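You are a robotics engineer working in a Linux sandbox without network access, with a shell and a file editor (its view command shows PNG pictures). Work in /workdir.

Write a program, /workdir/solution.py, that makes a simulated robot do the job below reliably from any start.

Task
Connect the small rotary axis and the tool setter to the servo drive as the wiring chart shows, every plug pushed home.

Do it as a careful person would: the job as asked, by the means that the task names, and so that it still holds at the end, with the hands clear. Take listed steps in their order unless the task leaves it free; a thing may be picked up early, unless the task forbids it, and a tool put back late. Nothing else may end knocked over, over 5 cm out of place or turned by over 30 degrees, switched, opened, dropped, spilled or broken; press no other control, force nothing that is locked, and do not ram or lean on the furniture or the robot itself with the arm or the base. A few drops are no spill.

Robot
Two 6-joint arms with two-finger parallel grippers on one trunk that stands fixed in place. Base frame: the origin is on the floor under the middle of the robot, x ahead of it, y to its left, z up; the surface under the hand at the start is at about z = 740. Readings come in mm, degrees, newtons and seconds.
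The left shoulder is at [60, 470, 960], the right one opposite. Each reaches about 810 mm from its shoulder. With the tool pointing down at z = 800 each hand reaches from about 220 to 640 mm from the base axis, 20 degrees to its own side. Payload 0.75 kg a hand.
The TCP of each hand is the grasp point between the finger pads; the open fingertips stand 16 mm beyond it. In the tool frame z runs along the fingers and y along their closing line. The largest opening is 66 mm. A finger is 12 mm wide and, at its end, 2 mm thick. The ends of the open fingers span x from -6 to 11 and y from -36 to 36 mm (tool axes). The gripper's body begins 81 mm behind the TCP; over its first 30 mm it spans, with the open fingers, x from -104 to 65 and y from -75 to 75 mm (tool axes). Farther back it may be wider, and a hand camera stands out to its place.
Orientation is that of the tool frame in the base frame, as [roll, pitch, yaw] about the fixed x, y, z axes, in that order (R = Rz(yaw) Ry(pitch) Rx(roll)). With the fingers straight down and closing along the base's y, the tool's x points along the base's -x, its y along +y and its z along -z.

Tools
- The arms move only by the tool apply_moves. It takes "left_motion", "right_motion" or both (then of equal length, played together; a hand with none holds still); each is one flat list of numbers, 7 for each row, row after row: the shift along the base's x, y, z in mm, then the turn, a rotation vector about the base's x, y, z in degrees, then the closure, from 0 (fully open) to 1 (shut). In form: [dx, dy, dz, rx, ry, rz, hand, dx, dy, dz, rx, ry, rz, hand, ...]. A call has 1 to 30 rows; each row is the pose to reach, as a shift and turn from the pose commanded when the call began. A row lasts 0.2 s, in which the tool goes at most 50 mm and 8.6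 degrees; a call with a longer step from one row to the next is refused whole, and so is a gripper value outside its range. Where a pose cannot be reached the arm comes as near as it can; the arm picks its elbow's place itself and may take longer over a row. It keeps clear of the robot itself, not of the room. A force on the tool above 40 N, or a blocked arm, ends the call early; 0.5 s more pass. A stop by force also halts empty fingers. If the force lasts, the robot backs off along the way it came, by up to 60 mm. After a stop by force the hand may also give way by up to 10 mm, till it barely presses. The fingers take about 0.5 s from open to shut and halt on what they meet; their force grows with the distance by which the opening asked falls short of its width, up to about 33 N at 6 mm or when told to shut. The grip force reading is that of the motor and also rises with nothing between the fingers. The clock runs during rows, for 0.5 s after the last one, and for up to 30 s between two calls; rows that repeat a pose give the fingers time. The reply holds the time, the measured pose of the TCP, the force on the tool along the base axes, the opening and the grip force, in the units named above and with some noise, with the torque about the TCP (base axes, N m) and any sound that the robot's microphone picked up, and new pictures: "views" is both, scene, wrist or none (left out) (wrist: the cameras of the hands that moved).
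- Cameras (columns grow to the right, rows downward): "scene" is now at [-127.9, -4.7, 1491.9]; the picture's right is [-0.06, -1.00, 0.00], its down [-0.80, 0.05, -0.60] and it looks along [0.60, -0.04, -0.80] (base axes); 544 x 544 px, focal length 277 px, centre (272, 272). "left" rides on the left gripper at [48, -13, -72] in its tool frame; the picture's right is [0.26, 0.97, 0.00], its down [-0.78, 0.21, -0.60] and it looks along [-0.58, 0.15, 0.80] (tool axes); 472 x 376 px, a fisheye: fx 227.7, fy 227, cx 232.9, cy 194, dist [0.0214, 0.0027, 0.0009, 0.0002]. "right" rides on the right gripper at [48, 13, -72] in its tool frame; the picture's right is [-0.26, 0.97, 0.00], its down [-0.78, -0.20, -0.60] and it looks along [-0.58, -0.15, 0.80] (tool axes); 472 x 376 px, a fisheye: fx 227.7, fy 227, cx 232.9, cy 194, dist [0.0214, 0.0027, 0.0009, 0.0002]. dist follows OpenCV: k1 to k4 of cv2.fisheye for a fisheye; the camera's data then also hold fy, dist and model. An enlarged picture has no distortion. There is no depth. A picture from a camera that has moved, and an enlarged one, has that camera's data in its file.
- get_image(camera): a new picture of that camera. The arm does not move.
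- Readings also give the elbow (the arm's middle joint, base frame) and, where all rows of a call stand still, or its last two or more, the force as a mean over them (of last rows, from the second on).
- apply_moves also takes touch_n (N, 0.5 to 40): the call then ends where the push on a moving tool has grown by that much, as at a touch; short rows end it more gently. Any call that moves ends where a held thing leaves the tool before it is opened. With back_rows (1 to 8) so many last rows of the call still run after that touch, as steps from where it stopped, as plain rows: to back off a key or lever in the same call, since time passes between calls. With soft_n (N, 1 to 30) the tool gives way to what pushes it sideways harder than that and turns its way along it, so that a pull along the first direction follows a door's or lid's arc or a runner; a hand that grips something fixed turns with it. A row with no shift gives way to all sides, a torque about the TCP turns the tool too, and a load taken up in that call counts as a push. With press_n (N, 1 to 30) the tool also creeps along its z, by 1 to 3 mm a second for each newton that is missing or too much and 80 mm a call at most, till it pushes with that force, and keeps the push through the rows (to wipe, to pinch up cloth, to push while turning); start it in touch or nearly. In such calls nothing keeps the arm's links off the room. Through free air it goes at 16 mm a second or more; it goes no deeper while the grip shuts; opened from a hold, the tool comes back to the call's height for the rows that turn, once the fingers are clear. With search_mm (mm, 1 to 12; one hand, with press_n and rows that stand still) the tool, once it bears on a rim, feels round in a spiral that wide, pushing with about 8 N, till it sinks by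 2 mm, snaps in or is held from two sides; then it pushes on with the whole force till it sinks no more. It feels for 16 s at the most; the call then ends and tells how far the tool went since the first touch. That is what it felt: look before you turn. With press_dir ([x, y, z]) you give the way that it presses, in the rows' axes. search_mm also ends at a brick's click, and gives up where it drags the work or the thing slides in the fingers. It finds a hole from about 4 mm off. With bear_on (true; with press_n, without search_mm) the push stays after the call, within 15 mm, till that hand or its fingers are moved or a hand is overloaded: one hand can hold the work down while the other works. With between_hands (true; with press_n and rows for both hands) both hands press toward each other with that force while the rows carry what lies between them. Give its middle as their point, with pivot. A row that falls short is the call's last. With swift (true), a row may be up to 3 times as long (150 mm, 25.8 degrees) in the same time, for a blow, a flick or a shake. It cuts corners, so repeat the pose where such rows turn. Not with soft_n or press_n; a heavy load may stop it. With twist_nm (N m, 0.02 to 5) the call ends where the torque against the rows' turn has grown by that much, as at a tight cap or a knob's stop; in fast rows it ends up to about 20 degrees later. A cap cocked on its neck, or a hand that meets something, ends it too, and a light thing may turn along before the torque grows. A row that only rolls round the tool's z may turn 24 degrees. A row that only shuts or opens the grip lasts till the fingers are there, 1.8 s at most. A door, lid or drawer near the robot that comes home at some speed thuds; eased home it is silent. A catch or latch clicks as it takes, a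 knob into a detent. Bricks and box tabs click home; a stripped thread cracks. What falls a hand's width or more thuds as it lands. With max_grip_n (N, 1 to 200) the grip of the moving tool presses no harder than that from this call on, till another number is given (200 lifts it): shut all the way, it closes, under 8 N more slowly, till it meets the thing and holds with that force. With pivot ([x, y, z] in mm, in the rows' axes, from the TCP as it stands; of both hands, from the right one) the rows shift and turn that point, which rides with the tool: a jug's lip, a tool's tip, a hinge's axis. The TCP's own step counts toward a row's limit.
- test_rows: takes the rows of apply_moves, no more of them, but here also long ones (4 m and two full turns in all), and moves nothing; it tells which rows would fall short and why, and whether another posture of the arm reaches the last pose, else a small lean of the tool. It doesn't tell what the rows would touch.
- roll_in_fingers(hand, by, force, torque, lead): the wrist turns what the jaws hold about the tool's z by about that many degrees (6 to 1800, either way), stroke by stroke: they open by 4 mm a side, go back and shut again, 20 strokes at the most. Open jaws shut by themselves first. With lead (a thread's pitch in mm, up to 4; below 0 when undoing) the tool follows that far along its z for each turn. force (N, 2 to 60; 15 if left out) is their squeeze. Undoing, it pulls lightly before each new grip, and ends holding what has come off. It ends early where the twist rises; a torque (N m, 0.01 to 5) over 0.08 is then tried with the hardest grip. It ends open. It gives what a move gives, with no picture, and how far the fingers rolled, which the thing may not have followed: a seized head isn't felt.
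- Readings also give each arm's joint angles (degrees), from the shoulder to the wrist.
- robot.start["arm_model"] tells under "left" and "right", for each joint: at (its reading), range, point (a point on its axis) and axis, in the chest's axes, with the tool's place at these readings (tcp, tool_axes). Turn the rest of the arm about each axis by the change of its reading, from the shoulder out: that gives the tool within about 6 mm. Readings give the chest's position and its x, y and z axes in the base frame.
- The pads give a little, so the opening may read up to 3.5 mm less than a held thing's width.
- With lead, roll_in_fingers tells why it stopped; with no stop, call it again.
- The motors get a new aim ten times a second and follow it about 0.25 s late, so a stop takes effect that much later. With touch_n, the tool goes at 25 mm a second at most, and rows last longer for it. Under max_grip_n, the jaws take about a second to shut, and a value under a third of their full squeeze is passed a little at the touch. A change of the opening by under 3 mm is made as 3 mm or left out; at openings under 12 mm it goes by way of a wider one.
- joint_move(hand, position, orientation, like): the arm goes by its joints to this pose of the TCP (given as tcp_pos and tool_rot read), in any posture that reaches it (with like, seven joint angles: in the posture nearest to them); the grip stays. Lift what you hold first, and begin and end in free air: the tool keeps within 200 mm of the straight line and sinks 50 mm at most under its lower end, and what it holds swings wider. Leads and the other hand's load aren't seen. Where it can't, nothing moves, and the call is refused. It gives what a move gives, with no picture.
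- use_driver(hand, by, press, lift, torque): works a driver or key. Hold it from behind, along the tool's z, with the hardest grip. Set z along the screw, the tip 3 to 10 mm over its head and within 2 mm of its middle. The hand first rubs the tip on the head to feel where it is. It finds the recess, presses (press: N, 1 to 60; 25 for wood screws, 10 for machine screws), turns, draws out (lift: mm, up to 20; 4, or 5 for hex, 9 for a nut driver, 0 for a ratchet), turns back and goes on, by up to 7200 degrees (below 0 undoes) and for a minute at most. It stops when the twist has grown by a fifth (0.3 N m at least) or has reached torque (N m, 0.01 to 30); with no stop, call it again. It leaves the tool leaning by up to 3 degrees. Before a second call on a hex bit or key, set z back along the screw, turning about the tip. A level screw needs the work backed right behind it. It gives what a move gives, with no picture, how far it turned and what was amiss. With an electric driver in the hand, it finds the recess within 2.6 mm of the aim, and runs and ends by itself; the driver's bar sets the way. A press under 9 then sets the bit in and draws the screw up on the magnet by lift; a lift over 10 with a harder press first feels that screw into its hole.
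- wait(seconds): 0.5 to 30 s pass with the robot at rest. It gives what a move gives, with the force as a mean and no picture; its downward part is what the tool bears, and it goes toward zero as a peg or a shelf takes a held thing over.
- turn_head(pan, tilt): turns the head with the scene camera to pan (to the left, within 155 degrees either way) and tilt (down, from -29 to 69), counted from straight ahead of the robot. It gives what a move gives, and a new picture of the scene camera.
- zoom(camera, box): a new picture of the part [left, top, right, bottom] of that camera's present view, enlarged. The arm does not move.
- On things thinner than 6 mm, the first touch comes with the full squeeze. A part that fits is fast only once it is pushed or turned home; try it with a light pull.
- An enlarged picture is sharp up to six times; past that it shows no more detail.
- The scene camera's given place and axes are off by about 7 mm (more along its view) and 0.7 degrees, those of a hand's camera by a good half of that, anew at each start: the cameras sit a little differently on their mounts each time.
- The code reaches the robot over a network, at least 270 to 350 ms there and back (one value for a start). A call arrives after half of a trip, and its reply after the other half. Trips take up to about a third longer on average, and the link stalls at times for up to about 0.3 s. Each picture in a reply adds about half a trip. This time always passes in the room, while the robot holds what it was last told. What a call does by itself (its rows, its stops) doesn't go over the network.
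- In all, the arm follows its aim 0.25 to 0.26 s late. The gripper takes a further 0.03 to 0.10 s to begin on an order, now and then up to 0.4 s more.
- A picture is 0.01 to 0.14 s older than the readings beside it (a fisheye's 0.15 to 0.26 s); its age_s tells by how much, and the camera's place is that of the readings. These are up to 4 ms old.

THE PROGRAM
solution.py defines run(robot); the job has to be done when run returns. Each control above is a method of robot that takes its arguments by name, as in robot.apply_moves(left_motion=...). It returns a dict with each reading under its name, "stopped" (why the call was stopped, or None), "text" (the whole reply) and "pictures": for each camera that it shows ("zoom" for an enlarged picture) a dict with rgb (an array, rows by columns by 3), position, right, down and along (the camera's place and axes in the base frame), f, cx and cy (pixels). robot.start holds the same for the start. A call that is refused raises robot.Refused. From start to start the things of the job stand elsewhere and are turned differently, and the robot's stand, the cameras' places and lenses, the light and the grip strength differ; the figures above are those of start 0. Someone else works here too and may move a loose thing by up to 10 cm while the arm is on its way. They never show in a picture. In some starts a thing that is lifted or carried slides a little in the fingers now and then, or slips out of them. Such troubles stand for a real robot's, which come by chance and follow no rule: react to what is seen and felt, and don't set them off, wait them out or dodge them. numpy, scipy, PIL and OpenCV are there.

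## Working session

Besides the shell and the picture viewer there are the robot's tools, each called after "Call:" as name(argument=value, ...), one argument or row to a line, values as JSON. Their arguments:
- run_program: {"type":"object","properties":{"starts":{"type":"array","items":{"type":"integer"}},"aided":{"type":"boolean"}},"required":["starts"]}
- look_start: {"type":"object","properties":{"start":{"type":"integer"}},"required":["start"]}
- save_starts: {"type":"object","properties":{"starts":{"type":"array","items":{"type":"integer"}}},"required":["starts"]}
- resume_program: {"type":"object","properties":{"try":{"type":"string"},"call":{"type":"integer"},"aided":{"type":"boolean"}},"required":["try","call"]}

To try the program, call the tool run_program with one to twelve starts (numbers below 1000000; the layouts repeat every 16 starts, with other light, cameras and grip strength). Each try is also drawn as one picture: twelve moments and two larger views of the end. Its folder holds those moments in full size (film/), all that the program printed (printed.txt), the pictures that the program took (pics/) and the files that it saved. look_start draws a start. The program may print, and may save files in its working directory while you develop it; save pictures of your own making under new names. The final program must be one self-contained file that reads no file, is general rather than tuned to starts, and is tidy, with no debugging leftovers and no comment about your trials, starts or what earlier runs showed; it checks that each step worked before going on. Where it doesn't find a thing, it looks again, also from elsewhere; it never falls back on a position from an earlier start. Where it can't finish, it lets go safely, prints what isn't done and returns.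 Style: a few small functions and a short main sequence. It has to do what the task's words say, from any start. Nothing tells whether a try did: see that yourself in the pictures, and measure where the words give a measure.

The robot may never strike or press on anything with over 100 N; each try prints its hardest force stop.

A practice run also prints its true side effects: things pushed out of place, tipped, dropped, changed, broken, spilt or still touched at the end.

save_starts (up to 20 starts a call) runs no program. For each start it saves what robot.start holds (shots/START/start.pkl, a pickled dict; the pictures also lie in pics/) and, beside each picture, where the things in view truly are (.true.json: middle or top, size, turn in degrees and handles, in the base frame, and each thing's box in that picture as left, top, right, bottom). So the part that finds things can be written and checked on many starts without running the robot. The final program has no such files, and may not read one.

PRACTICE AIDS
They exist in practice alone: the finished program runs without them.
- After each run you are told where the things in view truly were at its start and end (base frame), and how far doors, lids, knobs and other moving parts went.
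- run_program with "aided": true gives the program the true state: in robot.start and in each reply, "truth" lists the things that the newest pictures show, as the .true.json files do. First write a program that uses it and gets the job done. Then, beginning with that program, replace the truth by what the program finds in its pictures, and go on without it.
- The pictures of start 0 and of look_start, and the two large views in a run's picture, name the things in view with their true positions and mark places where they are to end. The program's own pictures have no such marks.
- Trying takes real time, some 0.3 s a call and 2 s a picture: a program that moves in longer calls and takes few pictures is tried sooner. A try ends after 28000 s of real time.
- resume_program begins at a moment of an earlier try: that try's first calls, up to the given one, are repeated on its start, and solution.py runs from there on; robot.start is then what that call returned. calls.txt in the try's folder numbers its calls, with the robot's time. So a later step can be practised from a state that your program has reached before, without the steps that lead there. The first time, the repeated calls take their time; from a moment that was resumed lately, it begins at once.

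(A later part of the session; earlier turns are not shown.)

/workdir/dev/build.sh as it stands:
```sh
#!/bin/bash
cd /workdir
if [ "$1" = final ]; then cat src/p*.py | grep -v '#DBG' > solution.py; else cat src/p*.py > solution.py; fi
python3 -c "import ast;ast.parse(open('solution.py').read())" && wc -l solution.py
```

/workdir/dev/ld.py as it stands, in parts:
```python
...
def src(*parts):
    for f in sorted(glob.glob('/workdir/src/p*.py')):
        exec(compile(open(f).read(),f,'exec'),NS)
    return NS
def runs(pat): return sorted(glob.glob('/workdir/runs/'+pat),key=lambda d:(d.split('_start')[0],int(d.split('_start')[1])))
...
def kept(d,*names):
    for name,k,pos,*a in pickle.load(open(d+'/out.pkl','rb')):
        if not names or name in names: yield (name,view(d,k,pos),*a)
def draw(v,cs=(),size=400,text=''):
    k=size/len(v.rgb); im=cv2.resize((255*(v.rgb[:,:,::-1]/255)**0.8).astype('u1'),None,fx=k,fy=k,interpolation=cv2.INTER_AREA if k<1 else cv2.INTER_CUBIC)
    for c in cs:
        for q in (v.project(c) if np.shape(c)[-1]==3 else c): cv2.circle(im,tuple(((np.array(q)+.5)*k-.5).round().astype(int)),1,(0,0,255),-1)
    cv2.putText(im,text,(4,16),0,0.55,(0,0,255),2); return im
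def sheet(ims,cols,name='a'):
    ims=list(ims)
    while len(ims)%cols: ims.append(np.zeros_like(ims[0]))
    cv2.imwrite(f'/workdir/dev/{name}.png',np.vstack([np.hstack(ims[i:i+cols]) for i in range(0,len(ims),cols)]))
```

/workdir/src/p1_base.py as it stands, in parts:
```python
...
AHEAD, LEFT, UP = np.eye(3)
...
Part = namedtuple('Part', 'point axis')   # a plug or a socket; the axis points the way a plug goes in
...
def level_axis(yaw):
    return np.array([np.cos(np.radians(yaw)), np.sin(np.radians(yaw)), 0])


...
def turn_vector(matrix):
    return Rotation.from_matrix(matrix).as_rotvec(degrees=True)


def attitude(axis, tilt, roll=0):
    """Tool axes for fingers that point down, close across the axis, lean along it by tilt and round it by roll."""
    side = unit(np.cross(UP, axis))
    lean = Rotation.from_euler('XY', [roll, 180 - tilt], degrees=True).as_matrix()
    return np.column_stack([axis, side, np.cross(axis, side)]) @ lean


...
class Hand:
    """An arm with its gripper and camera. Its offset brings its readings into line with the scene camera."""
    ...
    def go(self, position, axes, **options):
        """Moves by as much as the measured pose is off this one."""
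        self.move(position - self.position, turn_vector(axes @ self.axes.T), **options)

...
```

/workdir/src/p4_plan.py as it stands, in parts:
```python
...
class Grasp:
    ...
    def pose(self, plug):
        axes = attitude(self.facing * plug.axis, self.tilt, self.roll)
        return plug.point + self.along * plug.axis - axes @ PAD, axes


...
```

```bash
cd /workdir; grep -n -m1 -A26 'PLUG blue right' runs/022_start17/log.txt | cut -c1-220; echo; for s in 17 19 24 26 28 29; do echo == $s; grep 'PLUG\|SHIFT\|SETBACK\|CHECK\| miss \[' runs/022_start$s/log.txt | grep -v final | cut -c1-120 | awk '/miss/{printf "%s", $0; next}{printf "\n%s", $0}' | cut -c1-200 | uniq | head -34; done
```

```text
32:PLUG blue right [ 469.  -109.8  786. ] along -9 tilt 20 roll 12
33-    r t: 40.9 by [  69.6  350.2 -205.8] [ -7.6 -23.7 -89.9] p [ 351.3 -119.4  870.1] F [-1.8 -3.7  0.5] gap 28.90 0.10
34-    r t: 42.3 by [ 19.3   6.  -62.9] [ 2.1 -0.6  0.5] p [ 368.2 -111.8  809.8] F [-1.  -1.   0.2] gap 28.90 0.20
35-  fit_plug #14 blue [ 390.  -119.8  746.2] -91.94 -0.50 score 0.96 share 0.85
36-    r t: 44.0 by [ 12.2   0.8 -24.6] [ 0.6  0.  -2.1] p [ 379.4 -113.4  783.3] F [-1.6 -3.3  1.8] gap 28.90 0.20
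37-  fit_plug #15 blue [ 390.5 -119.   746.9] -92.13 -1.06 score 0.94 share 0.87
38-    r t: 45.6 by [ 9.5  3.1 -7.3] [ 0.3 -0.2 -0.2] p [ 388.5 -110.4  775.4] F [-2.8 -3.6  0.8] gap 28.90 0.00
39-    r t: 46.6 by [ 0.4  0.1 -7.4] [-0.2  0.   0.3] p [ 390.2 -110.8  767.8] F [-2.1 -3.8  1.7] gap 28.90 0.10
40-    r t: 48.4 by [ -1.3   0.5 -14.8] [0.2 0.1 0. ] p [ 390.3 -110.5  763.1] F [-0.9 -1.7  0. ] gap 29.20 0.10 stopped in row 4 (right hand): the force on the tool changed by as much as was asked; the 
41-  fit_plug #16 blue [ 391.1 -118.7  748.2] -92.20 -1.08 score 0.93 share 0.93
42-  miss [ 2.3 -2.   5. ]
43-    r t: 50.5 by [-10.   0.  65.] [0. 0. 0.] p [ 381.5 -110.6  816.7] F [ 1.4  1.3 -1.5] gap 28.90 0.10
44-    r t: 51.5 by [  0.1   0.6 -29.4] [ 1.8 -0.3 -0.2] p [ 381.2 -105.3  803.6] F [1.1 2.  0.3] gap 28.90 0.00
45-  fit_plug #17 blue [ 389.8 -119.4  746.3] -92.02 -0.79 score 0.93 share 0.85
46-    r t: 53.2 by [  7.   -5.4 -28.2] [-1.4  0.6 -0.2] p [ 385.5 -113.3  775.6] F [-2.6 -3.2  1.4] gap 28.90 0.10
47-    r t: 54.2 by [ 2.7  2.6 -8.2] [ 0.1 -0.4  0.1] p [ 388.5 -111.7  766.7] F [-2.2 -3.4  1.1] gap 28.90 0.10
48-    r t: 55.9 by [ -0.3   1.  -14.3] [ 0.1 -0.3 -0. ] p [ 389.1 -111.3  763.1] F [-1.6  0.8  1.9] gap 29.40 0.50 stopped in row 4 (right hand): the force on the tool changed by as much as was asked; the 
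49-  fit_plug #18 blue [ 391.  -118.4  748.1] -92.16 -1.06 score 0.93 share 0.91
50-  miss [ 3.4 -0.9  4.9]
51-    r t: 58.0 by [-10.   0.  65.] [0. 0. 0.] p [ 382.5 -111.7  817.7] F [ 2.1  3.6 -1. ] gap 28.90 0.00
52-    r t: 59.2 by [ -1.1   2.  -30.5] [ 0.8 -0.2  0.2] p [ 382.4 -106.3  806. ] F [0.6 1.1 0.4] gap 28.90 0.10
53-  fit_plug #19 blue [ 389.8 -119.5  745.9] -91.96 -0.60 score 0.92 share 0.84
54-    r t: 61.1 by [  5.8  -4.4 -31.1] [-1.5  0.8 -0.2] p [ 383.2 -113.4  770.6] F [-2.5 -2.8 -0.3] gap 28.90 0.10
55-    r t: 62.1 by [ 5.   2.7 -3.7] [ 0.4 -0.2 -0.2] p [ 387.4 -111.   767. ] F [-2.4 -2.7  1.3] gap 28.90 0.00
56-    r t: 63.7 by [  0.8   0.3 -15.1] [0.3 0.  0. ] p [ 388.6 -111.2  763.2] F [-2.4 -0.2  1.3] gap 29.40 1.20 stopped in row 4 (right hand): the force on the tool changed by as much as was asked; the 
57-  fit_plug #20 blue [ 391.3 -118.4  748.2] -92.18 -1.17 score 0.94 share 0.92
58-  miss [ 3.4 -0.2  5.1]

== 17

PLUG blue right [ 469.  -109.8  786. ] along -9 tilt 20 roll 12  miss [ 2.3 -2.   5. ]  miss [ 3.4 -0.9  4.9]  miss [ 3.4 -0.2  5.1]
SETBACK the fingers did not get round the blue plug
PLUG blue right [ 469.  -109.8  786. ] along -9 tilt 20 roll 12  miss [ 1.8 -1.4  5.3]  miss [ 3.4 -0.6  4.7]  miss [4.3 0.9 4.6]
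SETBACK the fingers did not get round the blue plug
PLUG blue right [ 469.  -109.8  786. ] along -9 tilt 20 roll 12  miss [ 2.4 -2.   6.3]  miss [ 2.8 -0.8  5.1]  miss [ 3.2 -0.6  4.7]
SETBACK the fingers did not get round the blue plug
PLUG blue right [ 469.  -109.8  786. ] along -9 tilt 20 roll 12  miss [ 2.5 -0.8  5.1]  miss [2.8 0.1 5.2]  miss [2.8 0.3 5.3]
SETBACK the fingers did not get round the blue plug
PLUG blue right [ 469.  -109.8  786. ] along -9 tilt 20 roll 12  miss [ 1.6 -1.2  5.4]  miss [2.2 0.2 5.3]  miss [ 2.9 -0.1  5.2]
SETBACK the fingers did not get round the blue plug
PLUG blue right [ 469.  -109.8  786. ] along -9 tilt 20 roll 12  miss [ 2.5 -1.   4.8]  miss [ 2.9 -0.2  5.6]  miss [6.  0.4 4.2]
SETBACK the fingers did not get round the blue plug
PLUG blue right [ 469.  -109.8  786. ] along -9 tilt 20 roll 12  miss [ 2.4 -2.   5.2]  miss [ 1.  -0.2  5.9]  miss [ 2.9 -0.3  4.8]
SETBACK the fingers did not get round the blue plug
SHIFT blue right -11 15 12 1 to [ 319.  -161.1  748.3] [ 0.3 -1.   0. ]  miss [ 2.3 -0.7  5.3]  miss [4.  0.3 4.9]  miss [ 1.9 -0.6  5.4]
SETBACK the fingers did not get round the blue plug
SHIFT blue right -11 15 12 1 to [ 319.  -161.1  748.3] [ 0.3 -1.   0. ]  miss [-0.1 -2.3  5.2]  miss [2.7 0.3 5.3]  miss [2.7 0.6 5.2]
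SETBACK the fingers did not get round the blue plug
SHIFT blue right -11 15 12 1 to [ 319.  -161.1  748.3] [ 0.3 -1.   0. ]  miss [ 1.6 -2.6  5.3]  miss [2.5 0.4 5. ]  miss [ 2.  -0.2  4.8]
SETBACK the fingers did not get round the blue plug
PLUG orange right [ 469.4 -164.1  786. ] along -9 tilt 20 roll 0  miss [ 6.3  0.3 12.1]  miss [ 6.7  1.5 12.9]  miss [ 6.8  1.8 12.1]
SETBACK the fingers did not get round the orange plug
PLUG orange right [ 469.4 -164.1  786. ] along -9 tilt 20 roll 0  miss [ 4.2 -0.  12.5]  miss [ 5.2  2.5 13.4]  miss [ 6.4  1.2 12.7]
SETBACK the fingers did not get round the orange plug
PLUG orange right [ 469.4 -164.1  786. ] along -9 tilt 20 roll 0  miss [ 7.4  3.  11.6]  miss [ 6.7  1.4 12.4]  miss [ 6.1  2.3 12.8]
SETBACK the fingers did not get round the orange plug
PLUG orange right [ 469.4 -164.1  786. ] along -9 tilt 20 roll 0  miss [ 4.2 -0.1 12.9]  miss [ 5.5  1.4 13.7]  miss [ 7.3  1.8 11.2]
SETBACK the fingers did not get round the orange plug
PLUG green right [ 469.9 -218.6  786. ] along -9 tilt 20 roll 0  miss [ 0.4 -0.5  2.2]
SETBACK the right hand was stopped on its way
PLUG green right [ 469.9 -218.6  786. ] along -9 tilt 13 roll 0  miss [-0.6 -0.8  2. ]
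PLUG yellow left [466.3 188.1 786. ] along -9 tilt 20 roll 18  miss [ 1.6 -2.7  3.7]  miss [ 0.7 -3.5  3.3]
PLUG orange left [467.7  25.9 786. ] along -9 tilt 20 roll 0  miss [ 9.2 -0.7 14. ]  miss [ 7.9 -1.1 13.3]  miss [ 7.7 -1.3 13. ]
== 19

PLUG blue right [ 568.6 -102.5  786. ] along -9 tilt 20 roll 0  miss [ 1.8  0.4 -1. ]
PLUG orange right [ 568.  -157.2  786. ] along -9 tilt 20 roll 0  miss [-0.6  0.  -0.5]
PLUG green right [ 567.2 -211.8  786. ] along -9 tilt 20 roll 0  miss [ 0.3  0.3 -0.5]
PLUG yellow left [573.3 199.3 786. ] along -9 tilt 20 roll 6  miss [-0.2 -1.2  1.9]
PLUG orange left [570.8  34.3 786. ] along -9 tilt 28 roll 0
SETBACK the orange plug is not where it was
PLUG orange left [570.8  34.3 786. ] along -9 tilt 28 roll 0
SETBACK the orange plug is not where it was
PLUG orange left [570.8  34.3 786. ] along -9 tilt 28 roll 0
SETBACK the orange plug is not where it was
PLUG orange left [570.8  34.3 786. ] along -9 tilt 28 roll 0
SETBACK the orange plug is not where it was
PLUG orange left [570.8  34.3 786. ] along -9 tilt 28 roll 0
SETBACK the orange plug is not where it was
PLUG orange left [570.8  34.3 786. ] along -9 tilt 28 roll 0  miss [ 15.4  91.4 226.8]
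SETBACK the orange plug is not where it was
PLUG orange left [570.8  34.3 786. ] along -9 tilt 28 roll 0
SETBACK the orange plug is not where it was
PLUG blue left [571.6  89.2 786. ] along -13 tilt 20 roll 0  miss [1.9 1.5 2.9]
PLUG green left [572.5 144.  786. ] along -9 tilt 20 roll 0  miss [0.9 2.7 0.7]
== 24

PLUG blue right [506.9 -97.1 786. ] along -9 tilt 20 roll 0  miss [-0.9 -0.6  0.3]
PLUG orange right [ 507.7 -151.3  786. ] along -9 tilt 20 roll 0  miss [ 1.7  0.1 -0.8]
PLUG green right [ 508.5 -205.6  786. ] along -9 tilt 13 roll 0  miss [ 0.6 -1.7  2.3]
SETBACK the right hand was stopped on its way
PLUG green right [ 508.5 -205.6  786. ] along -9 tilt 20 roll -6  miss [-0.9 -1.1  0.6]
SHIFT yellow left -11 15 22 1 to [361.1 141.  748.3] [ 0.3 -1.   0. ]  miss [ 4.7 -4.1  4.2]  miss [ 6.1 -3.8  4.3]  miss [ 3.7 -4.5  4.4]
SETBACK the fingers did not get round the yellow plug
SHIFT yellow left -11 15 22 1 to [361.2 140.9 748.3] [ 0.3 -1.   0. ]  miss [ 2.7 -4.3  4.6]  miss [ 5.8 -3.7  4.5]  miss [ 5.  -5.6  3.9]
SETBACK the fingers did not get round the yellow plug
SHIFT yellow left -11 15 22 1 to [361.  141.1 748.3] [ 0.3 -1.   0. ]  miss [ 3.  -4.3  4.7]  miss [ 5.3 -3.3  4.6]  miss [ 4.2 -3.5  4.8]
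SETBACK the fingers did not get round the yellow plug
PLUG yellow left [502.7 199.9 786. ] along -5 tilt 13 roll 18  miss [ 2.4 -1.9  4.8]  miss [ 4.9 -3.3  4. ]  miss [ 5.3 -5.7  3.1]
SETBACK the fingers did not get round the yellow plug
PLUG yellow left [502.7 199.9 786. ] along -5 tilt 13 roll 18  miss [ 3.4 -3.9  4.3]  miss [ 4.9 -3.1  4. ]  miss [ 4.8 -4.3  3.8]
SETBACK the fingers did not get round the yellow plug
PLUG yellow left [502.7 199.9 786. ] along -5 tilt 13 roll 18  miss [ 3.2 -3.2  4.4]  miss [ 4.  -2.4  4.6]  miss [ 5.9 -5.   3.4]
SETBACK the fingers did not get round the yellow plug
PLUG yellow left [502.7 199.9 786. ] along -5 tilt 13 roll 18  miss [ 2.4 -1.9  4.9]  miss [ 4.8 -3.4  4.2]  miss [ 3.6 -3.8  4.5]
SETBACK the fingers did not get round the yellow plug
SHIFT yellow left -11 15 30 1 to [362.1 140.3 748.3] [ 0.3 -1.   0. ]  miss [ 5.6 -4.2  5.4]  miss [ 5.5 -5.5  4.6]  miss [ 7.4 -6.1  3.9]
SETBACK the fingers did not get round the yellow plug
SHIFT yellow left -11 15 30 1 to [365.1 137.8 748.3] [ 0.3 -1.   0. ]  miss [ 4.2 -4.4  6.2]  miss [ 5.9 -5.2  5.2]  miss [ 7.1 -5.8  3.9]
SETBACK the fingers did not get round the yellow plug
SHIFT yellow left -11 15 30 1 to [365.  137.9 748.3] [ 0.3 -1.   0. ]  miss [ 6.  -4.9  5.1]  miss [ 6.3 -5.2  4.3]  miss [ 6.5 -5.6  4.7]
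SETBACK the fingers did not get round the yellow plug
PLUG orange left [505.2  38.1 786. ] along -9 tilt 20 roll 0  miss [-1.2  2.9  2.1]
SHIFT yellow left -11 15 30 1 to [365.8 137.4 748.3] [ 0.3 -1.   0. ]  miss [ 4.9 -4.1  6.1]  miss [ 6.7 -4.6  4.7]  miss [ 6.8 -5.4  4.4]
SETBACK the fingers did not get round the yellow plug
SHIFT yellow left -11 15 30 1 to [366.9 136.6 748.3] [ 0.3 -1.   0. ]  miss [ 5.4 -4.7  5.2]  miss [ 6.2 -4.5  4.7]  miss [ 5.2 -4.6  5.3]
SETBACK the fingers did not get round the yellow plug
SHIFT yellow left -11 15 30 1 to [367.7 136.1 748.3] [ 0.3 -1.   0. ]  miss [ 5.5 -4.5  5.4]  miss [ 6.7 -5.3  4.8]  miss [ 5.3 -5.8  5.1]
SETBACK the fingers did not get round the yellow plug
PLUG blue left [504.3  92.  786. ] along -9 tilt 20 roll 0  miss [0.3 2.5 2.1]
== 26

PLUG blue right [489.4 -56.8 786. ] along -9 tilt 20 roll 0  miss [ 0.9 -1.   0.7]
PLUG orange right [ 490.5 -110.5  786. ] along -9 tilt 20 roll -12  miss [ 2.2 -0.6  3.6]  miss [6.6 3.2 0.5]  miss [2.2 1.5 2.6]
PLUG green right [ 491.5 -164.4  786. ] along -9 tilt 20 roll 0  miss [-0.5 -1.8  1.3]
SHIFT blue left -11 0 22 -1 to [351.4 188.5 748.3] [0.3 1.  0. ]  miss [-0.2 -3.2  2.7]
PLUG yellow left [483.8 236.3 786. ] along -9 tilt 20 roll 12  miss [ 2.1 -1.5  1.4]
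PLUG orange left [486.8  76.9 786. ] along -13 tilt 20 roll 0  miss [1.5 5.5 2.8]  miss [0.7 2.5 2.7]
PLUG blue left [485.9 130.1 786. ] along -9 tilt 20 roll -18
SETBACK the blue plug is not where it was
PLUG blue left [485.9 130.1 786. ] along -9 tilt 20 roll -18
SETBACK the blue plug is not where it was
PLUG blue left [485.9 130.1 786. ] along -9 tilt 20 roll -18
SETBACK the blue plug is not where it was
PLUG blue left [485.9 130.1 786. ] along -9 tilt 20 roll -18
SETBACK the blue plug is not where it was
PLUG blue left [485.9 130.1 786. ] along -9 tilt 20 roll -18
SETBACK the blue plug is not where it was
PLUG blue left [485.9 130.1 786. ] along -9 tilt 20 roll -18
SETBACK the blue plug is not where it was
PLUG blue left [485.9 130.1 786. ] along -9 tilt 20 roll -18
SETBACK the blue plug is not where it was
PLUG green left [484.7 183.2 786. ] along -9 tilt 20 roll 0  miss [1.1 2.7 0.1]
== 28

PLUG blue right [496.5 -59.4 786. ] along -9 tilt 20 roll 0  miss [-0.  -0.2  1.5]
PLUG orange right [ 496.  -112.8  786. ] along -9 tilt 20 roll 0  miss [ 3.5 -0.7 12.2]  miss [ 5.9  2.9 12.3]  miss [ 8.   3.9 10.7]
SETBACK the fingers did not get round the orange plug
PLUG orange right [ 496.  -112.8  786. ] along -9 tilt 20 roll 0  miss [ 3.5 -0.7 12.5]  miss [ 7.3  2.7 12.5]  miss [ 5.1  0.5 11.1]
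SETBACK the fingers did not get round the orange plug
PLUG orange right [ 496.  -112.8  786. ] along -9 tilt 20 roll 0  miss [ 1.8 -0.6 12.7]  miss [ 7.2  2.3 12.3]  miss [ 9.1  2.9 10.5]
SETBACK the fingers did not get round the orange plug
PLUG orange right [ 496.  -112.8  786. ] along -9 tilt 20 roll 0  miss [ 3.  -1.5 12.2]  miss [ 7.5  2.  11.6]  miss [ 7.   2.6 10.8]
SETBACK the fingers did not get round the orange plug
PLUG orange right [ 496.  -112.8  786. ] along -9 tilt 20 roll 0  miss [ 3.1 -1.7 12.3]  miss [ 7.7  2.1 10.8]  miss [ 5.9  2.3 11.9]
SETBACK the fingers did not get round the orange plug
PLUG orange right [ 496.  -112.8  786. ] along -9 tilt 20 roll 0  miss [ 3.7  0.1 12.4]  miss [ 7.9  2.7 12. ]  miss [ 7.2  2.5 10.9]
SETBACK the fingers did not get round the orange plug
PLUG orange right [ 496.  -112.8  786. ] along -9 tilt 20 roll 0  miss [ 3.4  0.1 11.2]  miss [ 7.6  2.1 12.2]  miss [ 7.9  3.4 10.5]
SETBACK the fingers did not get round the orange plug
PLUG green right [ 495.6 -166.1  786. ] along -9 tilt 13 roll 0  miss [ 1.4 -0.4  1.1]
SHIFT yellow left -11 15 30 1 to [371.5 167.8 748.3] [ 0.3 -1.   0. ]  miss [ 3.4 -2.7  5.5]  miss [ 5.7 -2.8  4.6]  miss [ 5.1 -1.9  5.2]
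SETBACK the fingers did not get round the yellow plug
SHIFT yellow left -33 15 30 1 to [374.5 165.8 748.3] [ 0.3 -1.   0. ]  miss [ 1.3 -1.2  4.3]  miss [7.3 0.8 4.2]  miss [4.3 0.3 7.7]
SETBACK the fingers did not get round the yellow plug
SHIFT yellow left -33 0 30 1 to [380.3 161.9 748.3] [ 0.3 -1.   0. ]  miss [ 5.4 -0.4  9.3]  miss [-37.5   3.1 111.1]  miss [38.1 -7.1 61. ]
SETBACK the fingers did not get round the yellow plug
SHIFT yellow right -11 15 0 1 to [ 390.1 -469.6  748.3] [0.3 1.  0. ]
SETBACK the yellow plug is not where it was
SHIFT yellow right -11 15 0 1 to [ 388.8 -469.4  748.3] [0.3 1.  0. ]
SETBACK the yellow plug is not where it was
SHIFT yellow left -11 15 0 1 to [-1143.8   371.3   748.3] [-0.5  0.9  0. ]
== 29

SHIFT orange right -11 15 12 1 to [ 309.1 -224.5  748.3] [ 0.3 -1.   0. ]  miss [ 0.1 -3.   3.3]
PLUG blue right [ 459.3 -121.5  786. ] along -9 tilt 20 roll 0  miss [ 0.8 -0.6  0.4]
PLUG orange right [ 459.1 -175.5  786. ] along -9 tilt 13 roll 0  miss [-1.8 -1.6  0. ]
PLUG green right [ 458.8 -229.6  786. ] along -9 tilt 20 roll 0  miss [-1.7 -3.4  1.4]
SHIFT yellow left -11 15 22 1 to [311.1 124.1 748.3] [ 0.3 -1.   0. ]  miss [ 3.4 -3.4  3.3]
PLUG yellow left [460.8 173.6 786. ] along -9 tilt 20 roll 0  miss [ 2.5 -4.1  2.2]
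PLUG orange left [460.  13. 786.] along -9 tilt 20 roll 0  miss [-2.3  2.6  1.1]
PLUG blue left [460.4  66.6 786. ] along -9 tilt 20 roll 0  miss [ 0.9  1.3 -0.1]
SETBACK no loose green plug was found
```

```bash
cd /workdir; grep -n -m1 -A19 'PLUG orange right' runs/022_start17/log.txt | cut -c1-220; echo;  grep -n -m1 -A12 'PLUG orange left' runs/022_start17/log.txt | cut -c1-220; echo; grep -n -m1 -A12 'PLUG orange right' runs/022_start28/log.txt | cut -c1-220; grep -B12 -A8 -m1 'stopped on its way' runs/022_start17/log.txt | cut -c1-260
```

```text
442:PLUG orange right [ 469.4 -164.1  786. ] along -9 tilt 20 roll 0
443-    r t: 422.3 by [ -73.1  240.5 -208.3] [-20.1 -17.8 -87.8] p [ 206.9 -231.1  873.9] F [-0.9 -3.5 -0.7] gap 28.90 0.10
444-    r t: 423.7 by [ 19.9   8.5 -66.5] [ 2.4 -0.3 -0.5] p [ 223.7 -218.2  816.9] F [-0.7 -0.2  1.1] gap 28.90 0.10
445-  fit_plug #114 orange [ 243.  -225.5  749.2] -91.69 -0.73 score 0.94 share 0.86
446-    r t: 425.6 by [ 11.6   1.3 -28.4] [ 0.6 -0.1 -1.5] p [ 234.1 -219.   788. ] F [-1.1 -0.3  1. ] gap 28.90 0.10
447-  fit_plug #115 orange [ 244.4 -224.7  749.2] -91.88 -1.26 score 0.92 share 0.84
448-    r t: 427.2 by [10.6  2.8 -9.5] [ 0.   0.1 -0.5] p [ 243.5 -218.4  777.8] F [-1.9 -2.4  1. ] gap 28.90 0.00
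449-    r t: 428.3 by [ 1.2  2.2 -7.3] [ 0.3 -0.4  0.2] p [ 244.5 -217.4  773.2] F [-1.1 -2.4  0.6] gap 28.90 0.10
450-    r t: 429.3 by [  0.2   1.2 -17.7] [ 0.1 -0.4  0.3] p [ 244.8 -217.1  773.1] F [-1.3 -1.6  0.6] gap 28.90 0.00
451-  fit_plug #116 orange [ 244.8 -223.8  750.2] -92.11 -1.52 score 0.91 share 0.91
452-  miss [ 6.3  0.3 12.1]
453-    r t: 431.3 by [-10.   0.  65.] [0. 0. 0.] p [ 235.8 -218.9  827. ] F [ 0.  -1.6 -2.9] gap 28.90 0.10
454-    r t: 432.5 by [  1.3   3.7 -37.4] [ 2.1 -0.5  0.2] p [ 239.5 -207.1  802.5] F [0.1 0.8 1.2] gap 28.90 0.20
455-  fit_plug #117 orange [ 243.4 -224.4  749.1] -91.82 -0.94 score 0.92 share 0.87
456-    r t: 434.2 by [  4.2  -8.7 -24.2] [-1.7  0.5 -0.5] p [ 243.9 -215.9  778.8] F [-0.5  0.4  0.6] gap 28.90 0.00
457-    r t: 435.3 by [-0.2  0.1 -8.5] [-0.4  0.2  0. ] p [ 244.  -217.1  774.6] F [0.1 0.  1.4] gap 28.90 0.20
458-    r t: 436.3 by [ -0.3   1.3 -19.3] [-0.1  0.2  0.1] p [ 243.6 -217.5  773.7] F [-0.4 -0.2  0.4] gap 28.90 0.10
459-  fit_plug #118 orange [ 244.9 -223.9  750. ] -92.05 -1.53 score 0.91 share 0.89
460-  miss [ 6.7  1.5 12.9]
461-    r t: 438.4 by [-10.   0.  65.] [0. 0. 0.] p [ 232.8 -223.3  826.8] F [ 0.1 -1.  -2.2] gap 28.90 0.10

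753:PLUG orange left [467.7  25.9 786. ] along -9 tilt 20 roll 0
754-    l t: 712.4 by [ -78.6 -209.2 -202. ] [ 16.5 -15.4  89.1] p [200.4 263.7 875.2] F [-1.1  2.5  1.1] gap 29.40 0.00
755-    l t: 713.8 by [ 20.6  -5.9 -67.7] [-2.2  0.2 -0. ] p [217.8 252.7 819.1] F [-0.2 -1.2  1.3] gap 29.40 0.00
756-  fit_plug #190 orange [247.4 271.  745.8] 88.32 0.75 score 0.96 share 0.92
757-    l t: 715.7 by [ 21.3   9.4 -34.3] [ 0.7 -0.  -1.8] p [239.  261.8 785. ] F [-0.3  0.1  0.9] gap 29.40 0.00
758-  fit_plug #191 orange [246.  270.6 745.9] 88.23 -0.21 score 0.93 share 0.85
759-    l t: 717.4 by [ 6.7  0.  -9.9] [ 0.2 -0.  -0.3] p [243.8 265.9 773. ] F [-1.6  1.8  0.8] gap 29.40 0.00
760-    l t: 718.4 by [ 1.9 -4.1 -5.9] [-0.4 -0.4  0.1] p [244.6 265.5 771.5] F [-1.6  1.5  1.7] gap 29.40 0.00
761-    l t: 719.4 by [  1.1  -3.7 -19.4] [-0.4 -0.4  0.2] p [244.8 265.2 771.5] F [-0.6  2.   2.3] gap 29.40 0.00
762-  fit_plug #192 orange [245.5 270.4 745.9] 88.27 -0.33 score 0.94 share 0.82
763-  miss [ 9.2 -0.7 14. ]
764-    l t: 721.5 by [-10.   0.  65.] [0. 0. 0.] p [235.6 268.1 826.5] F [ 0.5  0.1 -2.4] gap 29.40 0.10
765-    l t: 722.9 by [  1.7  -6.4 -41.4] [-2.5 -0.6  0. ] p [240.1 255.2 796.2] F [0.6 0.3 0.6] gap 29.40 0.30

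89:PLUG orange right [ 496.  -112.8  786. ] along -9 tilt 20 roll 0
90-    r t: 98.6 by [ -84.6  275.7 -207.3] [-17.6 -14.3 -89.5] p [ 195.1 -196.8  877. ] F [-0.9 -2.7 -0.7] gap 29.20 0.20
91-    r t: 100.1 by [ 20.4   7.7 -69.6] [ 2.3 -0.5 -0.3] p [ 214.1 -182.8  810.8] F [0.8 0.  0.2] gap 29.20 0.10
92-  fit_plug #28 orange [ 230.9 -194.4  750.4] -89.98 0.42 score 0.92 share 0.84
93-    r t: 102.1 by [  8.8  -2.8 -21.4] [-0.8  0.   0.2] p [ 222.  -188.7  787.3] F [-0.2 -1.3  1.1] gap 29.20 0.10
94-  fit_plug #29 orange [ 231.9 -193.4  751.2] -90.22 0.23 score 0.94 share 0.85
95-    r t: 103.9 by [ 9.9  4.2 -7. ] [ 0.1 -0.1  0.2] p [ 231.1 -186.5  779.5] F [-1.9 -3.   1.2] gap 29.20 0.00
96-    r t: 105.0 by [ 0.8  2.  -7.2] [ 0.7 -0.   0.3] p [ 233.  -183.2  773.8] F [-1.5 -2.3  3.6] gap 29.20 0.10
97-    r t: 106.3 by [ -1.1  -1.3 -16.5] [-0.3  0.1 -0.4] p [ 233.1 -182.9  773.7] F [-2.  -2.4  5.2] gap 29.20 0.00
98-  fit_plug #30 orange [ 232.4 -192.6  752. ] -90.40 0.21 score 0.91 share 0.88
99-  miss [ 3.5 -0.7 12.2]
100-    r t: 108.6 by [-10.   0.  65.] [0. 0. 0.] p [ 223.5 -187.4  825. ] F [ 0.3 -0.8 -1.6] gap 29.20 0.00
101-    r t: 109.9 by [  0.9   3.6 -34. ] [ 1.3 -0.6 -0.4] p [ 226.4 -176.5  806.2] F [0.5 0.5 0.9] gap 29.20 0.00
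    r t: 567.6 by [ -27.3  329.1 -200.8] [-18.  -17.2 -88.7] p [ 253.7 -141.3  866.4] F [-1.1 -3.5  0.5] gap 28.90 0.10
    r t: 569.0 by [ 15.5   6.3 -59. ] [ 1.1 -0.4 -0.2] p [ 265.6 -134.5  809.3] F [-1.5 -2.5  1. ] gap 28.90 0.10
  fit_plug #154 green [ 286.3 -139.7  748.1] -90.79 -0.49 score 0.93 share 0.84
    r t: 570.8 by [ 12.9   3.5 -22. ] [ 1.1 -0.1 -0.8] p [ 277.6 -131.8  786.8] F [-1.9 -2.2  0.1] gap 28.90 0.10
  fit_plug #155 green [ 287.5 -138.2  748.5] -90.96 -1.20 score 0.93 share 0.90
    r t: 572.4 by [10.   2.2 -8.9] [-0.  -0.1 -0.1] p [ 287.4 -128.6  777.1] F [-1.6 -2.   1.7] gap 28.90 0.10
    r t: 573.4 by [ 0.2 -1.  -7.2] [-0.2  0.2  0. ] p [ 287.9 -129.2  770. ] F [-1.9 -3.1  0.9] gap 28.90 0.10
    r t: 575.3 by [ -0.3  -0.4 -15.1] [ 0.1  0.1 -0. ] p [ 288.8 -129.   761.5] F [-1.6 -1.7 -0.6] gap 28.90 0.00 stopped in row 4 (right hand): the force on the tool changed by as much as was asked; the 
  fit_plug #156 green [ 288.1 -137.9  750. ] -91.09 -1.13 score 0.91 share 0.90
  miss [ 0.4 -0.5  2.2]
    r t: 577.2 by [0. 0. 0.] [0. 0. 0.] p [ 289.  -129.   761.6] F [ 1.1 -0.4  0.6] gap 15.40 23.40
    r t: 579.0 by [-15.   0.  85.] [0. 0. 0.] p [ 274.7 -131.7  836.1] F [-0.5  0.2 -1.7] gap 0.00 17.70 stopped in row 5 (right hand): the held thing left the tool; the commanded pose is now the
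SETBACK the right hand was stopped on its way
    r t: 580.5 by [0. 0. 0.] [0. 0. 0.] p [ 274.6 -131.8  836.2] F [-0.2  0.4  0.5] gap 28.90 0.10
    r t: 582.1 by [-20.   -0.2  90. ] [0. 0. 0.] p [ 256.  -133.7  915.1] F [-1.4 -0.4 -2.2] gap 28.90 0.20
    r t: 585.8 by [  24.  -336.4  144.9] [18.4 16.7 89.4] p [ 279.1 -464.9 1073.5] F [-2.6 -0.3 -1.9] gap 28.90 0.20
  sockets [-16.2 -17.  -16.8 -15.7 -16.3 -18.5 -17.8]
  loose green [283.3 352.7 748.3] 90 0.95
  loose green [ 282.9 -145.2  748.3] -96 0.94
  loose orange [ 248.8 -231.6  748.3] -90 0.93
  loose yellow [400.1  77.9 748.3] -90 0.92
```

```bash
cd /workdir; python3 -c "
import pickle,numpy as np
s=pickle.load(open('shots/0/start.pkl','rb'))
for k,v in s['arm_model']['right'].items(): print(k,v)
print(s['right_joint angles'] if 'right_joint angles' in s else s.keys())
"; ls runs/022_start17; head -c 1500 runs/022_start17/calls.txt; ls runs/022_start17/pics | head -5; cat runs/022_start17/pics/$(ls runs/022_start17/pics | grep json | head -30 | tail -1)
```

```text
at [37.42, -6.24, 0.0, 89.82, -0.02, 96.94, 37.32]
range [[-175.0, 175.0], [-104.0, 70.0], [0.0, 0.0], [2.0, 178.0], [-175.0, 175.0], [-105.0, 126.0], [-175.0, 175.0]]
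point [[60.0, -470.0, -48.1], [60.0, -470.0, 0.0], [60.0, -470.0, 0.0], [81.1, -453.9, 304.7], [239.0, -333.1, 327.1], [317.9, -272.7, 338.2], [317.1, -273.3, 233.5]]
axis [[0.0, 0.0, 1.0], [-0.6076, 0.7942, 0.0], [0.0, 0.0, 0.0], [-0.6076, 0.7942, 0.0], [0.7892, 0.6038, 0.1118], [-0.6076, 0.7942, -0.0004], [-0.007, -0.0058, -1.0]]
slides [False, False, False, False, False, False, False]
tcp [316.6, -273.9, 138.5]
tool_axes [[-1.0, -0.0008, 0.0062], [-0.0009, 1.0, -0.0058], [-0.0062, -0.0058, -1.0]]
[37.4, -6.2, 0.0, 89.8, 0.0, 96.9, 37.3]
calls.txt
film
film.png
log.txt
out.pkl
pics
printed.txt
solution.py
1 2.1 s apply_moves
2 4.9 s apply_moves
3 6.3 s turn_head
4 6.8 s zoom
5 7.3 s zoom
6 7.9 s zoom
7 8.4 s zoom
8 8.9 s zoom
9 9.4 s zoom
10 12.9 s apply_moves
11 13.2 s zoom
12 16.2 s apply_moves
13 17.4 s apply_moves
14 17.7 s zoom
15 19.1 s apply_moves
16 22.2 s apply_moves
17 25.2 s apply_moves
18 25.5 s zoom
19 28.1 s apply_moves
20 29.4 s apply_moves
21 29.7 s zoom
22 31.0 s apply_moves
23 34.0 s apply_moves
24 34.3 s zoom
25 34.8 s zoom
26 35.2 s zoom
27 40.9 s apply_moves
28 42.3 s apply_moves
29 42.7 s zoom
30 44.0 s apply_moves
31 44.3 s zoom
32 45.6 s apply_moves
33 46.6 s apply_moves
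34 48.4 s apply_moves
35 48.7 s zoom
36 50.5 s apply_moves
37 51.5 s apply_moves
38 51.8 s zoom
39 53.2 s apply_moves
40 54.2 s apply_moves
41 55.9 s apply_moves
42 56.2 s zoom
43 58.0 s apply_moves
44 59.2 s apply_moves
45 59.5 s zoom
46 61.1 s apply_moves
47 62.1 s apply_moves
48 63.7 s apply_moves
49 64.0 s zoom
50 65.8 s apply_moves
51 66.8 s apply_moves
52 68.4 s apply_moves
53 72.1 s apply_moves
54 72.4 s zoom
55 72.8 s zoom
56 73.3 s zoom
57 78.8 s apply_moves
58 80.2 s apply_moves
59 80.5 s zoom
60 82.0 s apply_moves
61 82.3 s zoom
62 83.6 s apply_moves
63 84.6 s apply_moves
64 86.3 s apply_moves
65 86.6 s zoom
66 88.4 s apply_moves
67 89.6 s apply_moves
68 89.9 s zoom
69 91.4 s apply_moves
70 92.4 s apply_moves
71 94.0 s apply_moves
72 94.3 s zoom
73 96.0 s apply_moves
74 97.1 s apply_moves
75 97.4 s zoom
76 99.0 s apply_moves
77 100.0 s apply_moves
78 101.7 s apply_moves
79 10000_left.json
000_left.png
000_right.json
000_right.png
000_scene.json
{"position": [378.9, -45.1, 815.6], "right": [0.9206, -0.2726, 0.2799], "down": [-0.3856, -0.5193, 0.7627], "along": [-0.0626, -0.81, -0.5831], "f": 449.1, "cx": 235.6, "cy": 311.2, "age_s": 0.227}
```

```bash
cd /workdir; cat > dev/ik.py <<'E'
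import sys; sys.path.insert(0,'/workdir/dev')
from ld import *; globals().update(src())
start=pickle.load(open('shots/0/start.pkl','rb'))
def fk(name,q):
    m=start['arm_model'][name]; R=np.eye(3); t=np.zeros(3)
    for k,a,p,ax in zip(q,m['at'],m['point'],m['axis']):
        r=Rotation.from_rotvec(np.radians(k-a)*np.array(ax)).as_matrix(); p=np.array(p)
        t=t+R@(p-r@p); R=R@r
    return R@np.array(m['tcp'])+t+start['chest position'], R@np.array(m['tool_axes']).T
def ik(name,p,A):
    best=None
    for q6 in (-150,-50,50,150):
        q0=np.array(start['arm_model'][name]['at']); q0[6]=q6
        def f(q):
            P,B=fk(name,q); return np.r_[P-p,3*turn_vector(B@A.T),q[2]]
        r=least_squares(f,q0)
        if r.cost<1e-2 and abs(r.x[6])<=180: return r.x
        best=r.x
    return best
if __name__=='__main__':
  from types import SimpleNamespace as SN
  H={n:Hand(SN(start=start),n) for n in ('left','right')}
  for n,pt,yaw,tilt in [('right',(244,-224),-91,20),('left',(246,270),88,20),('right',(232,-193),-90,20),('right',(288,-138),-90,20),('right',(244,-224),-91,10),('right',(244,-224),-91,0),('left',(206,177),90,20),('left',(280,352),90,20)]:
    g=Grasp(H[n],-9,tilt,0); p,A=g.pose(Part(np.array([*pt,748.3]),level_axis(yaw)))
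    print(n,pt,tilt,ik(n,p,A),ik(n,p+12*UP,A))
E
python3 dev/ik.py
```

```text
right (244, -224) 20 [ 60.2  29.7  -0.  115.3 -11.9  53.2 159.8] [ 60.2  27.9   0.  115.4 -11.6  55.  159.3]
left (246, 270) 20 [ 56.5  25.5  -0.  124.6 -15.6  47.4 156.8] [ 56.5  23.4   0.  124.7 -15.1  49.4 156.1]
right (232, -193) 20 [ 64.1  32.1   0.  110.1 -10.3  56.3 161.2] [ 64.1  30.4   0.  110.2 -10.1  57.9 160.8]
right (288, -138) 20 [ 60.9  41.7   0.   89.9 -10.5  66.3 156.5] [ 60.9  40.2   0.   90.  -10.3  67.7 156.3]
right (244, -224) 10 [ 57.3  25.   -0.  122.5  -7.9  41.3 154.6] [ 57.3  23.   -0.  122.5  -7.6  43.3 154.2]
right (244, -224) 0 [ 53.8  21.3  -0.  129.3   0.   29.4 144.7] [ 53.8  19.1  -0.  129.3   0.   31.6 144.7]
left (206, 177) 20 [ 68.5  32.6  -0.  109.1  -8.6  57.3 164.3] [ 68.5  30.9  -0.  109.1  -8.4  58.9 164. ]
left (280, 352) 20 [ 41.6  21.8   0.  133.1 -22.9  41.  151. ] [ 41.6  19.4  -0.  133.2 -21.9  43.2 149.7]
```

```bash
cd /workdir; cat src/p1_base.py > solution.py; cat >> solution.py <<'E'

def run(robot):
    hand = Hand(robot, 'right'); hand.opening = 29
    hand.go(np.array([240, -220, 860.]), attitude(level_axis(-90), 20))
    hand.go(np.array([240, -220, 860.]), attitude(level_axis(-90), 20))
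    first = True
    for yaw, tilt in ((-90, 20), (0, 20)):
      for x, y in ((240, -220), (270, -220), (200, -220), (240, -400), (240, -100)):
        A = attitude(level_axis(yaw), tilt)
        rows = []
        for z in (860, 800, 780, 770, 760, 750):
            rows += [*(np.array([x, y, z]) - hand.position), *turn_vector(A @ hand.axes.T), 0.56]
        r = robot.test_rows(right_motion=[float(v) for v in rows])
        print(yaw, tilt, x, y, r['text'][:420])
        if first: print(r.keys()); first = False
E
```

```text
(no output)
```

Call:
run_program(
  starts=[17],
  aided=true,
)

```text
start 17: the program ran to its end; ended at 8 s after 12 calls; force stops 0; side effects: none; picture: runs/023_start17/film.png
truly, at the start (base frame, mm): orange lead middle [235.0, 22.0, 743.0]; orange plug middle [234.0, 265.0, 748.0], turned 0.0 degrees; orange plug middle [237.0, -220.0, 748.0], turned 0.0 degrees; green lead middle [275.0, 109.0, 743.0]; green plug middle [271.0, 351.0, 748.0], turned 1.0 degrees; green plug middle [280.0, -134.0, 748.0], turned 1.0 degrees; blue lead middle [383.0, 130.0, 743.0]; blue plug middle [384.0, 373.0, 748.0], turned 0.0 degrees; blue plug middle [382.0, -112.0, 748.0], turned 0.0 degrees; yellow lead middle [390.0, 243.0, 746.0]; yellow plug middle [389.0, 87.0, 748.0], turned -2.0 degrees; wiring chart middle [675.0, -5.0, 873.0], turned -86.0 degrees; stepped top jaw middle [378.0, 545.0, 760.0], turned -4.0 degrees; stepped top jaw middle [293.0, 545.0, 760.0], turned 3.0 degrees; stepped top jaw middle [463.0, 545.0, 760.0], turned 9.0 degrees
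truly, at the end (base frame, mm): orange lead middle [235.0, 22.0, 743.0]; orange plug middle [234.0, 265.0, 748.0], turned 0.0 degrees; orange plug middle [237.0, -220.0, 748.0], turned 0.0 degrees; green lead middle [275.0, 109.0, 743.0]; green plug middle [271.0, 351.0, 748.0], turned 1.0 degrees; green plug middle [280.0, -134.0, 748.0], turned 1.0 degrees; blue lead middle [383.0, 130.0, 743.0]; blue plug middle [384.0, 373.0, 748.0], turned 0.0 degrees; blue plug middle [382.0, -112.0, 748.0], turned 0.0 degrees; yellow lead middle [390.0, 243.0, 746.0]; yellow plug middle [389.0, 87.0, 748.0], turned -2.0 degrees; stepped top jaw middle [378.0, 545.0, 760.0], turned -4.0 degrees; stepped top jaw middle [293.0, 545.0, 760.0], turned 3.0 degrees; stepped top jaw middle [463.0, 545.0, 760.0], turned 9.0 degrees; rest pad middle [327.0, -627.0, 761.0], turned -90.0 degrees; locating pin middle [373.0, -627.0, 769.0], turned -90.0 degrees
-90 20 240 -220 right hand would fall short: row 5, 6 (row 5: the arm would meet the robot's body; short by 12.0 mm and 0.0 degrees; no clear posture reaches the last pose from here; it does with the tool turned by [0.0, 14.0, -5.0] degrees about the base axes)
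dict_keys(['stopped', 'text', 'right hand would fall short', 'truth', 'pictures'])
-90 20 270 -220 every row is in reach
-90 20 200 -220 right hand would fall short: row 2, 3, 4, 5, 6 (row 2: the arm would meet the robot's body; short by 36.0 mm and 0.0 degrees; no clear posture reaches the last pose from here; it does with the tool turned by [0.0, 28.0, -10.0] degrees about the base axes)
-90 20 240 -400 right hand would fall short: row 5, 6 (row 5: the arm would meet the robot's body; short by 13.0 mm and 0.0 degrees; no clear posture reaches the last pose from here; it does with the tool turned by [0.0, 14.0, -5.0] degrees about the base axes)
-90 20 240 -100 right hand would fall short: row 5, 6 (row 5: the arm would meet the robot's body; short by 12.0 mm and 0.0 degrees; no clear posture reaches the last pose from here; it does with the tool turned by [0.0, 14.0, -5.0] degrees about the base axes)
0 20 240 -220 right hand would fall short: row 3, 4, 5, 6 (row 3: the arm would meet the robot's body; short by 7.0 mm and 0.0 degrees; no clear posture reaches the last pose from here; it does with the tool turned by [-20.0, 21.0, -7.0] degrees about the base axes)
0 20 270 -220 every row is in reach
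0 20 200 -220 right hand would fall short: row 2, 3, 4, 5, 6 (row 2: the arm would meet the robot's body; short by 17.0 mm and 0.0 degrees; no clear posture reaches the last pose from here)
0 20 240 -400 right hand would fall short: row 3, 4, 5, 6 (row 3: the arm would meet the robot's body; short by 6.0 mm and 0.0 degrees; no clear posture reaches the last pose from here; it does with the tool turned by [-20.0, 21.0, -7.0] degrees about the base axes)
0 20 240 -100 right hand would fall short: row 3, 4, 5, 6 (row 3: the arm would meet the robot's body; short by 7.0 mm and 0.0 degrees; no clear posture reaches the last pose from here; it does with the tool turned by [-20.0, 21.0, -7.0] degrees about the base axes)
```

```bash
cd /workdir; cat src/p1_base.py > solution.py; cat >> solution.py <<'E'

def run(robot):
    import re
    hand = Hand(robot, 'right'); hand.opening = 29
    hand.go(np.array([300, -220, 860.]), attitude(level_axis(-90), 20))
    hand.go(np.array([300, -220, 860.]), attitude(level_axis(-90), 20))
    for yaw, tilt, roll in ((-90, 20, 0), (-90, 0, 0), (-90, 20, 15), (-90, 20, -15), (-90, 20, -30), (-90, 20, 30), (0, 20, 0), (0, 0, 0), (0, -20, 0), (-45, 20, 0), (45, 20, 0)):
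      A = attitude(level_axis(yaw), tilt, roll); out = []
      for z in (750, 760, 770, 785, 800, 830, 860, 900):
        rows = []
        xs = np.linspace(300, 126, 30)
        for x in xs:
            rows += [*(np.array([x, -220, z]) - hand.position), *turn_vector(A @ hand.axes.T), 0.56]
        r = robot.test_rows(right_motion=[float(v) for v in rows])
        m = re.search(r'\(row (\d+): ([^;]*); short by ([\d.]+)', r['text'])
        out.append(f"{xs[int(m[1]) - 1]:.0f}+{float(m[3]):.0f}{'' if 'body' in m[2] else '?'}" if m else '-')
      print(yaw, tilt, roll, A[:, 2].round(2).tolist(), *out)
E
```

```text
(no output)
```

Call:
run_program(
  starts=[17],
  aided=true,
)

```text
start 17: the program ran to its end; ended at 33 s after 90 calls; force stops 0; side effects: none; picture: runs/024_start17/film.png
truly, at the start (base frame, mm): orange lead middle [235.0, 22.0, 743.0]; orange plug middle [234.0, 265.0, 748.0], turned 0.0 degrees; orange plug middle [237.0, -220.0, 748.0], turned 0.0 degrees; green lead middle [275.0, 109.0, 743.0]; green plug middle [271.0, 351.0, 748.0], turned 1.0 degrees; green plug middle [280.0, -134.0, 748.0], turned 1.0 degrees; blue lead middle [383.0, 130.0, 743.0]; blue plug middle [384.0, 373.0, 748.0], turned 0.0 degrees; blue plug middle [382.0, -112.0, 748.0], turned 0.0 degrees; yellow lead middle [390.0, 243.0, 746.0]; yellow plug middle [389.0, 87.0, 748.0], turned -2.0 degrees; wiring chart middle [675.0, -5.0, 873.0], turned -86.0 degrees; stepped top jaw middle [378.0, 545.0, 760.0], turned -4.0 degrees; stepped top jaw middle [293.0, 545.0, 760.0], turned 3.0 degrees; stepped top jaw middle [463.0, 545.0, 760.0], turned 9.0 degrees
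truly, at the end (base frame, mm): orange lead middle [235.0, 22.0, 743.0]; orange plug middle [234.0, 265.0, 748.0], turned 0.0 degrees; orange plug middle [237.0, -220.0, 748.0], turned 0.0 degrees; green lead middle [275.0, 109.0, 743.0]; green plug middle [271.0, 351.0, 748.0], turned 1.0 degrees; green plug middle [280.0, -134.0, 748.0], turned 1.0 degrees; blue lead middle [383.0, 130.0, 743.0]; blue plug middle [384.0, 373.0, 748.0], turned 0.0 degrees; blue plug middle [382.0, -112.0, 748.0], turned 0.0 degrees; yellow lead middle [390.0, 243.0, 746.0]; yellow plug middle [389.0, 87.0, 748.0], turned -2.0 degrees; stepped top jaw middle [378.0, 545.0, 760.0], turned -4.0 degrees; stepped top jaw middle [293.0, 545.0, 760.0], turned 3.0 degrees; rest pad middle [327.0, -627.0, 761.0], turned -90.0 degrees; locating pin middle [373.0, -627.0, 769.0], turned -90.0 degrees; wiring chart middle [675.0, -5.0, 873.0], turned -86.0 degrees
-90 20 0 [0.0, -0.34, -0.94] 246+7 246+7 246+7 216+3 210+8 198+7 - -
-90 0 0 [0.0, -0.0, -1.0] 246+7 246+7 216+4 216+3 210+6 198+5 - -
-90 20 15 [0.24, -0.34, -0.91] 288+8? 282+7? 276+7? 264+7? 252+7? 228+8? 210+8? 192+7?
-90 20 -15 [-0.24, -0.34, -0.91] 228+5 210+7 204+4 204+4 204+4 198+4 - -
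-90 20 -30 [-0.47, -0.34, -0.81] 192+7 192+8 192+8 198+4 198+4 198+4 168+4 -
-90 20 30 [0.47, -0.34, -0.81] 300+46? 300+41? 300+35? 300+29? 300+22? 300+10? 300+1? 300+6?
0 20 0 [0.34, 0.0, -0.94] 264+3 264+3 264+3 252+6 210+9 186+8 - -
0 0 0 [0.0, 0.0, -1.0] 234+8 228+8 198+7 198+7 192+5 186+4 - -
0 -20 0 [-0.34, 0.0, -0.94] 198+8 180+8 186+3 186+7 186+7 186+7 - -
-45 20 0 [0.24, -0.24, -0.94] 258+6 258+3 252+6 234+3 228+7 204+5 - -
45 20 0 [0.24, 0.24, -0.94] 258+5 252+8 252+6 234+8 228+7 204+5 - -
```

```bash
cd /workdir; dev/build.sh; grep 'loose orange\|PLUG\|SHIFT' runs/022_start19/log.txt | head -24; cat > dev/tables.py <<'E'
import sys; sys.path.insert(0,'/workdir/dev')
from ld import *; globals().update(src())
d=runs(sys.argv[1])[0]; size=int(sys.argv[2]); V=[k[1] for k in kept(d,'table')]
print([v.number for v in V])
sel=[int(a) for a in sys.argv[3:]]
sheet([draw(V[k],size=size,text=f'{k} #{V[k].number}') for k in sel],min(len(sel),1900//size))
E
python3 dev/tables.py 022_start19 450 2 1 0 5 4 3 8 7 6 11 10 9
```

```text
957 solution.py
  loose orange [ 304.9 -206.   748.3] -90 0.87
  loose orange [315.9 296.3 748.3] 90 0.83
PLUG blue right [ 568.6 -102.5  786. ] along -9 tilt 20 roll 0
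  loose orange [ 304.9 -206.   748.3] -90 0.84
  loose orange [315.9 296.3 748.3] 90 0.83
PLUG orange right [ 568.  -157.2  786. ] along -9 tilt 20 roll 0
  loose orange [ 254.1 -110.5  748.3] -84 0.60
PLUG green right [ 567.2 -211.8  786. ] along -9 tilt 20 roll 0
  loose orange [ 254.  -112.9  748.3] -84 0.63
PLUG yellow left [573.3 199.3 786. ] along -9 tilt 20 roll 6
  loose orange [ 254.1 -110.8  748.3] -84 0.60
PLUG orange left [570.8  34.3 786. ] along -9 tilt 28 roll 0
  loose orange [ 254.  -111.5  748.3] -84 0.61
PLUG orange left [570.8  34.3 786. ] along -9 tilt 28 roll 0
  loose orange [ 254.  -111.5  748.3] -84 0.61
PLUG orange left [570.8  34.3 786. ] along -9 tilt 28 roll 0
  loose orange [ 254.1 -110.8  748.3] -84 0.60
PLUG orange left [570.8  34.3 786. ] along -9 tilt 28 roll 0
  loose orange [ 254.  -111.5  748.3] -84 0.61
PLUG orange left [570.8  34.3 786. ] along -9 tilt 28 roll 0
  loose orange [ 254.  -112.9  748.3] -84 0.63
PLUG orange left [570.8  34.3 786. ] along -9 tilt 28 roll 0
  loose orange [ 254.1 -110.5  748.3] -84 0.60
PLUG orange left [570.8  34.3 786. ] along -9 tilt 28 roll 0
[11, 12, 13, 25, 26, 27, 39, 40, 41, 53, 54, 55, 67, 68, 69, 73, 74, 75, 79, 80, 81, 85, 86, 87, 91, 92, 93, 97, 98, 99, 104, 105, 106, 110, 111, 112, 124, 125, 126, 138, 139, 140]
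```

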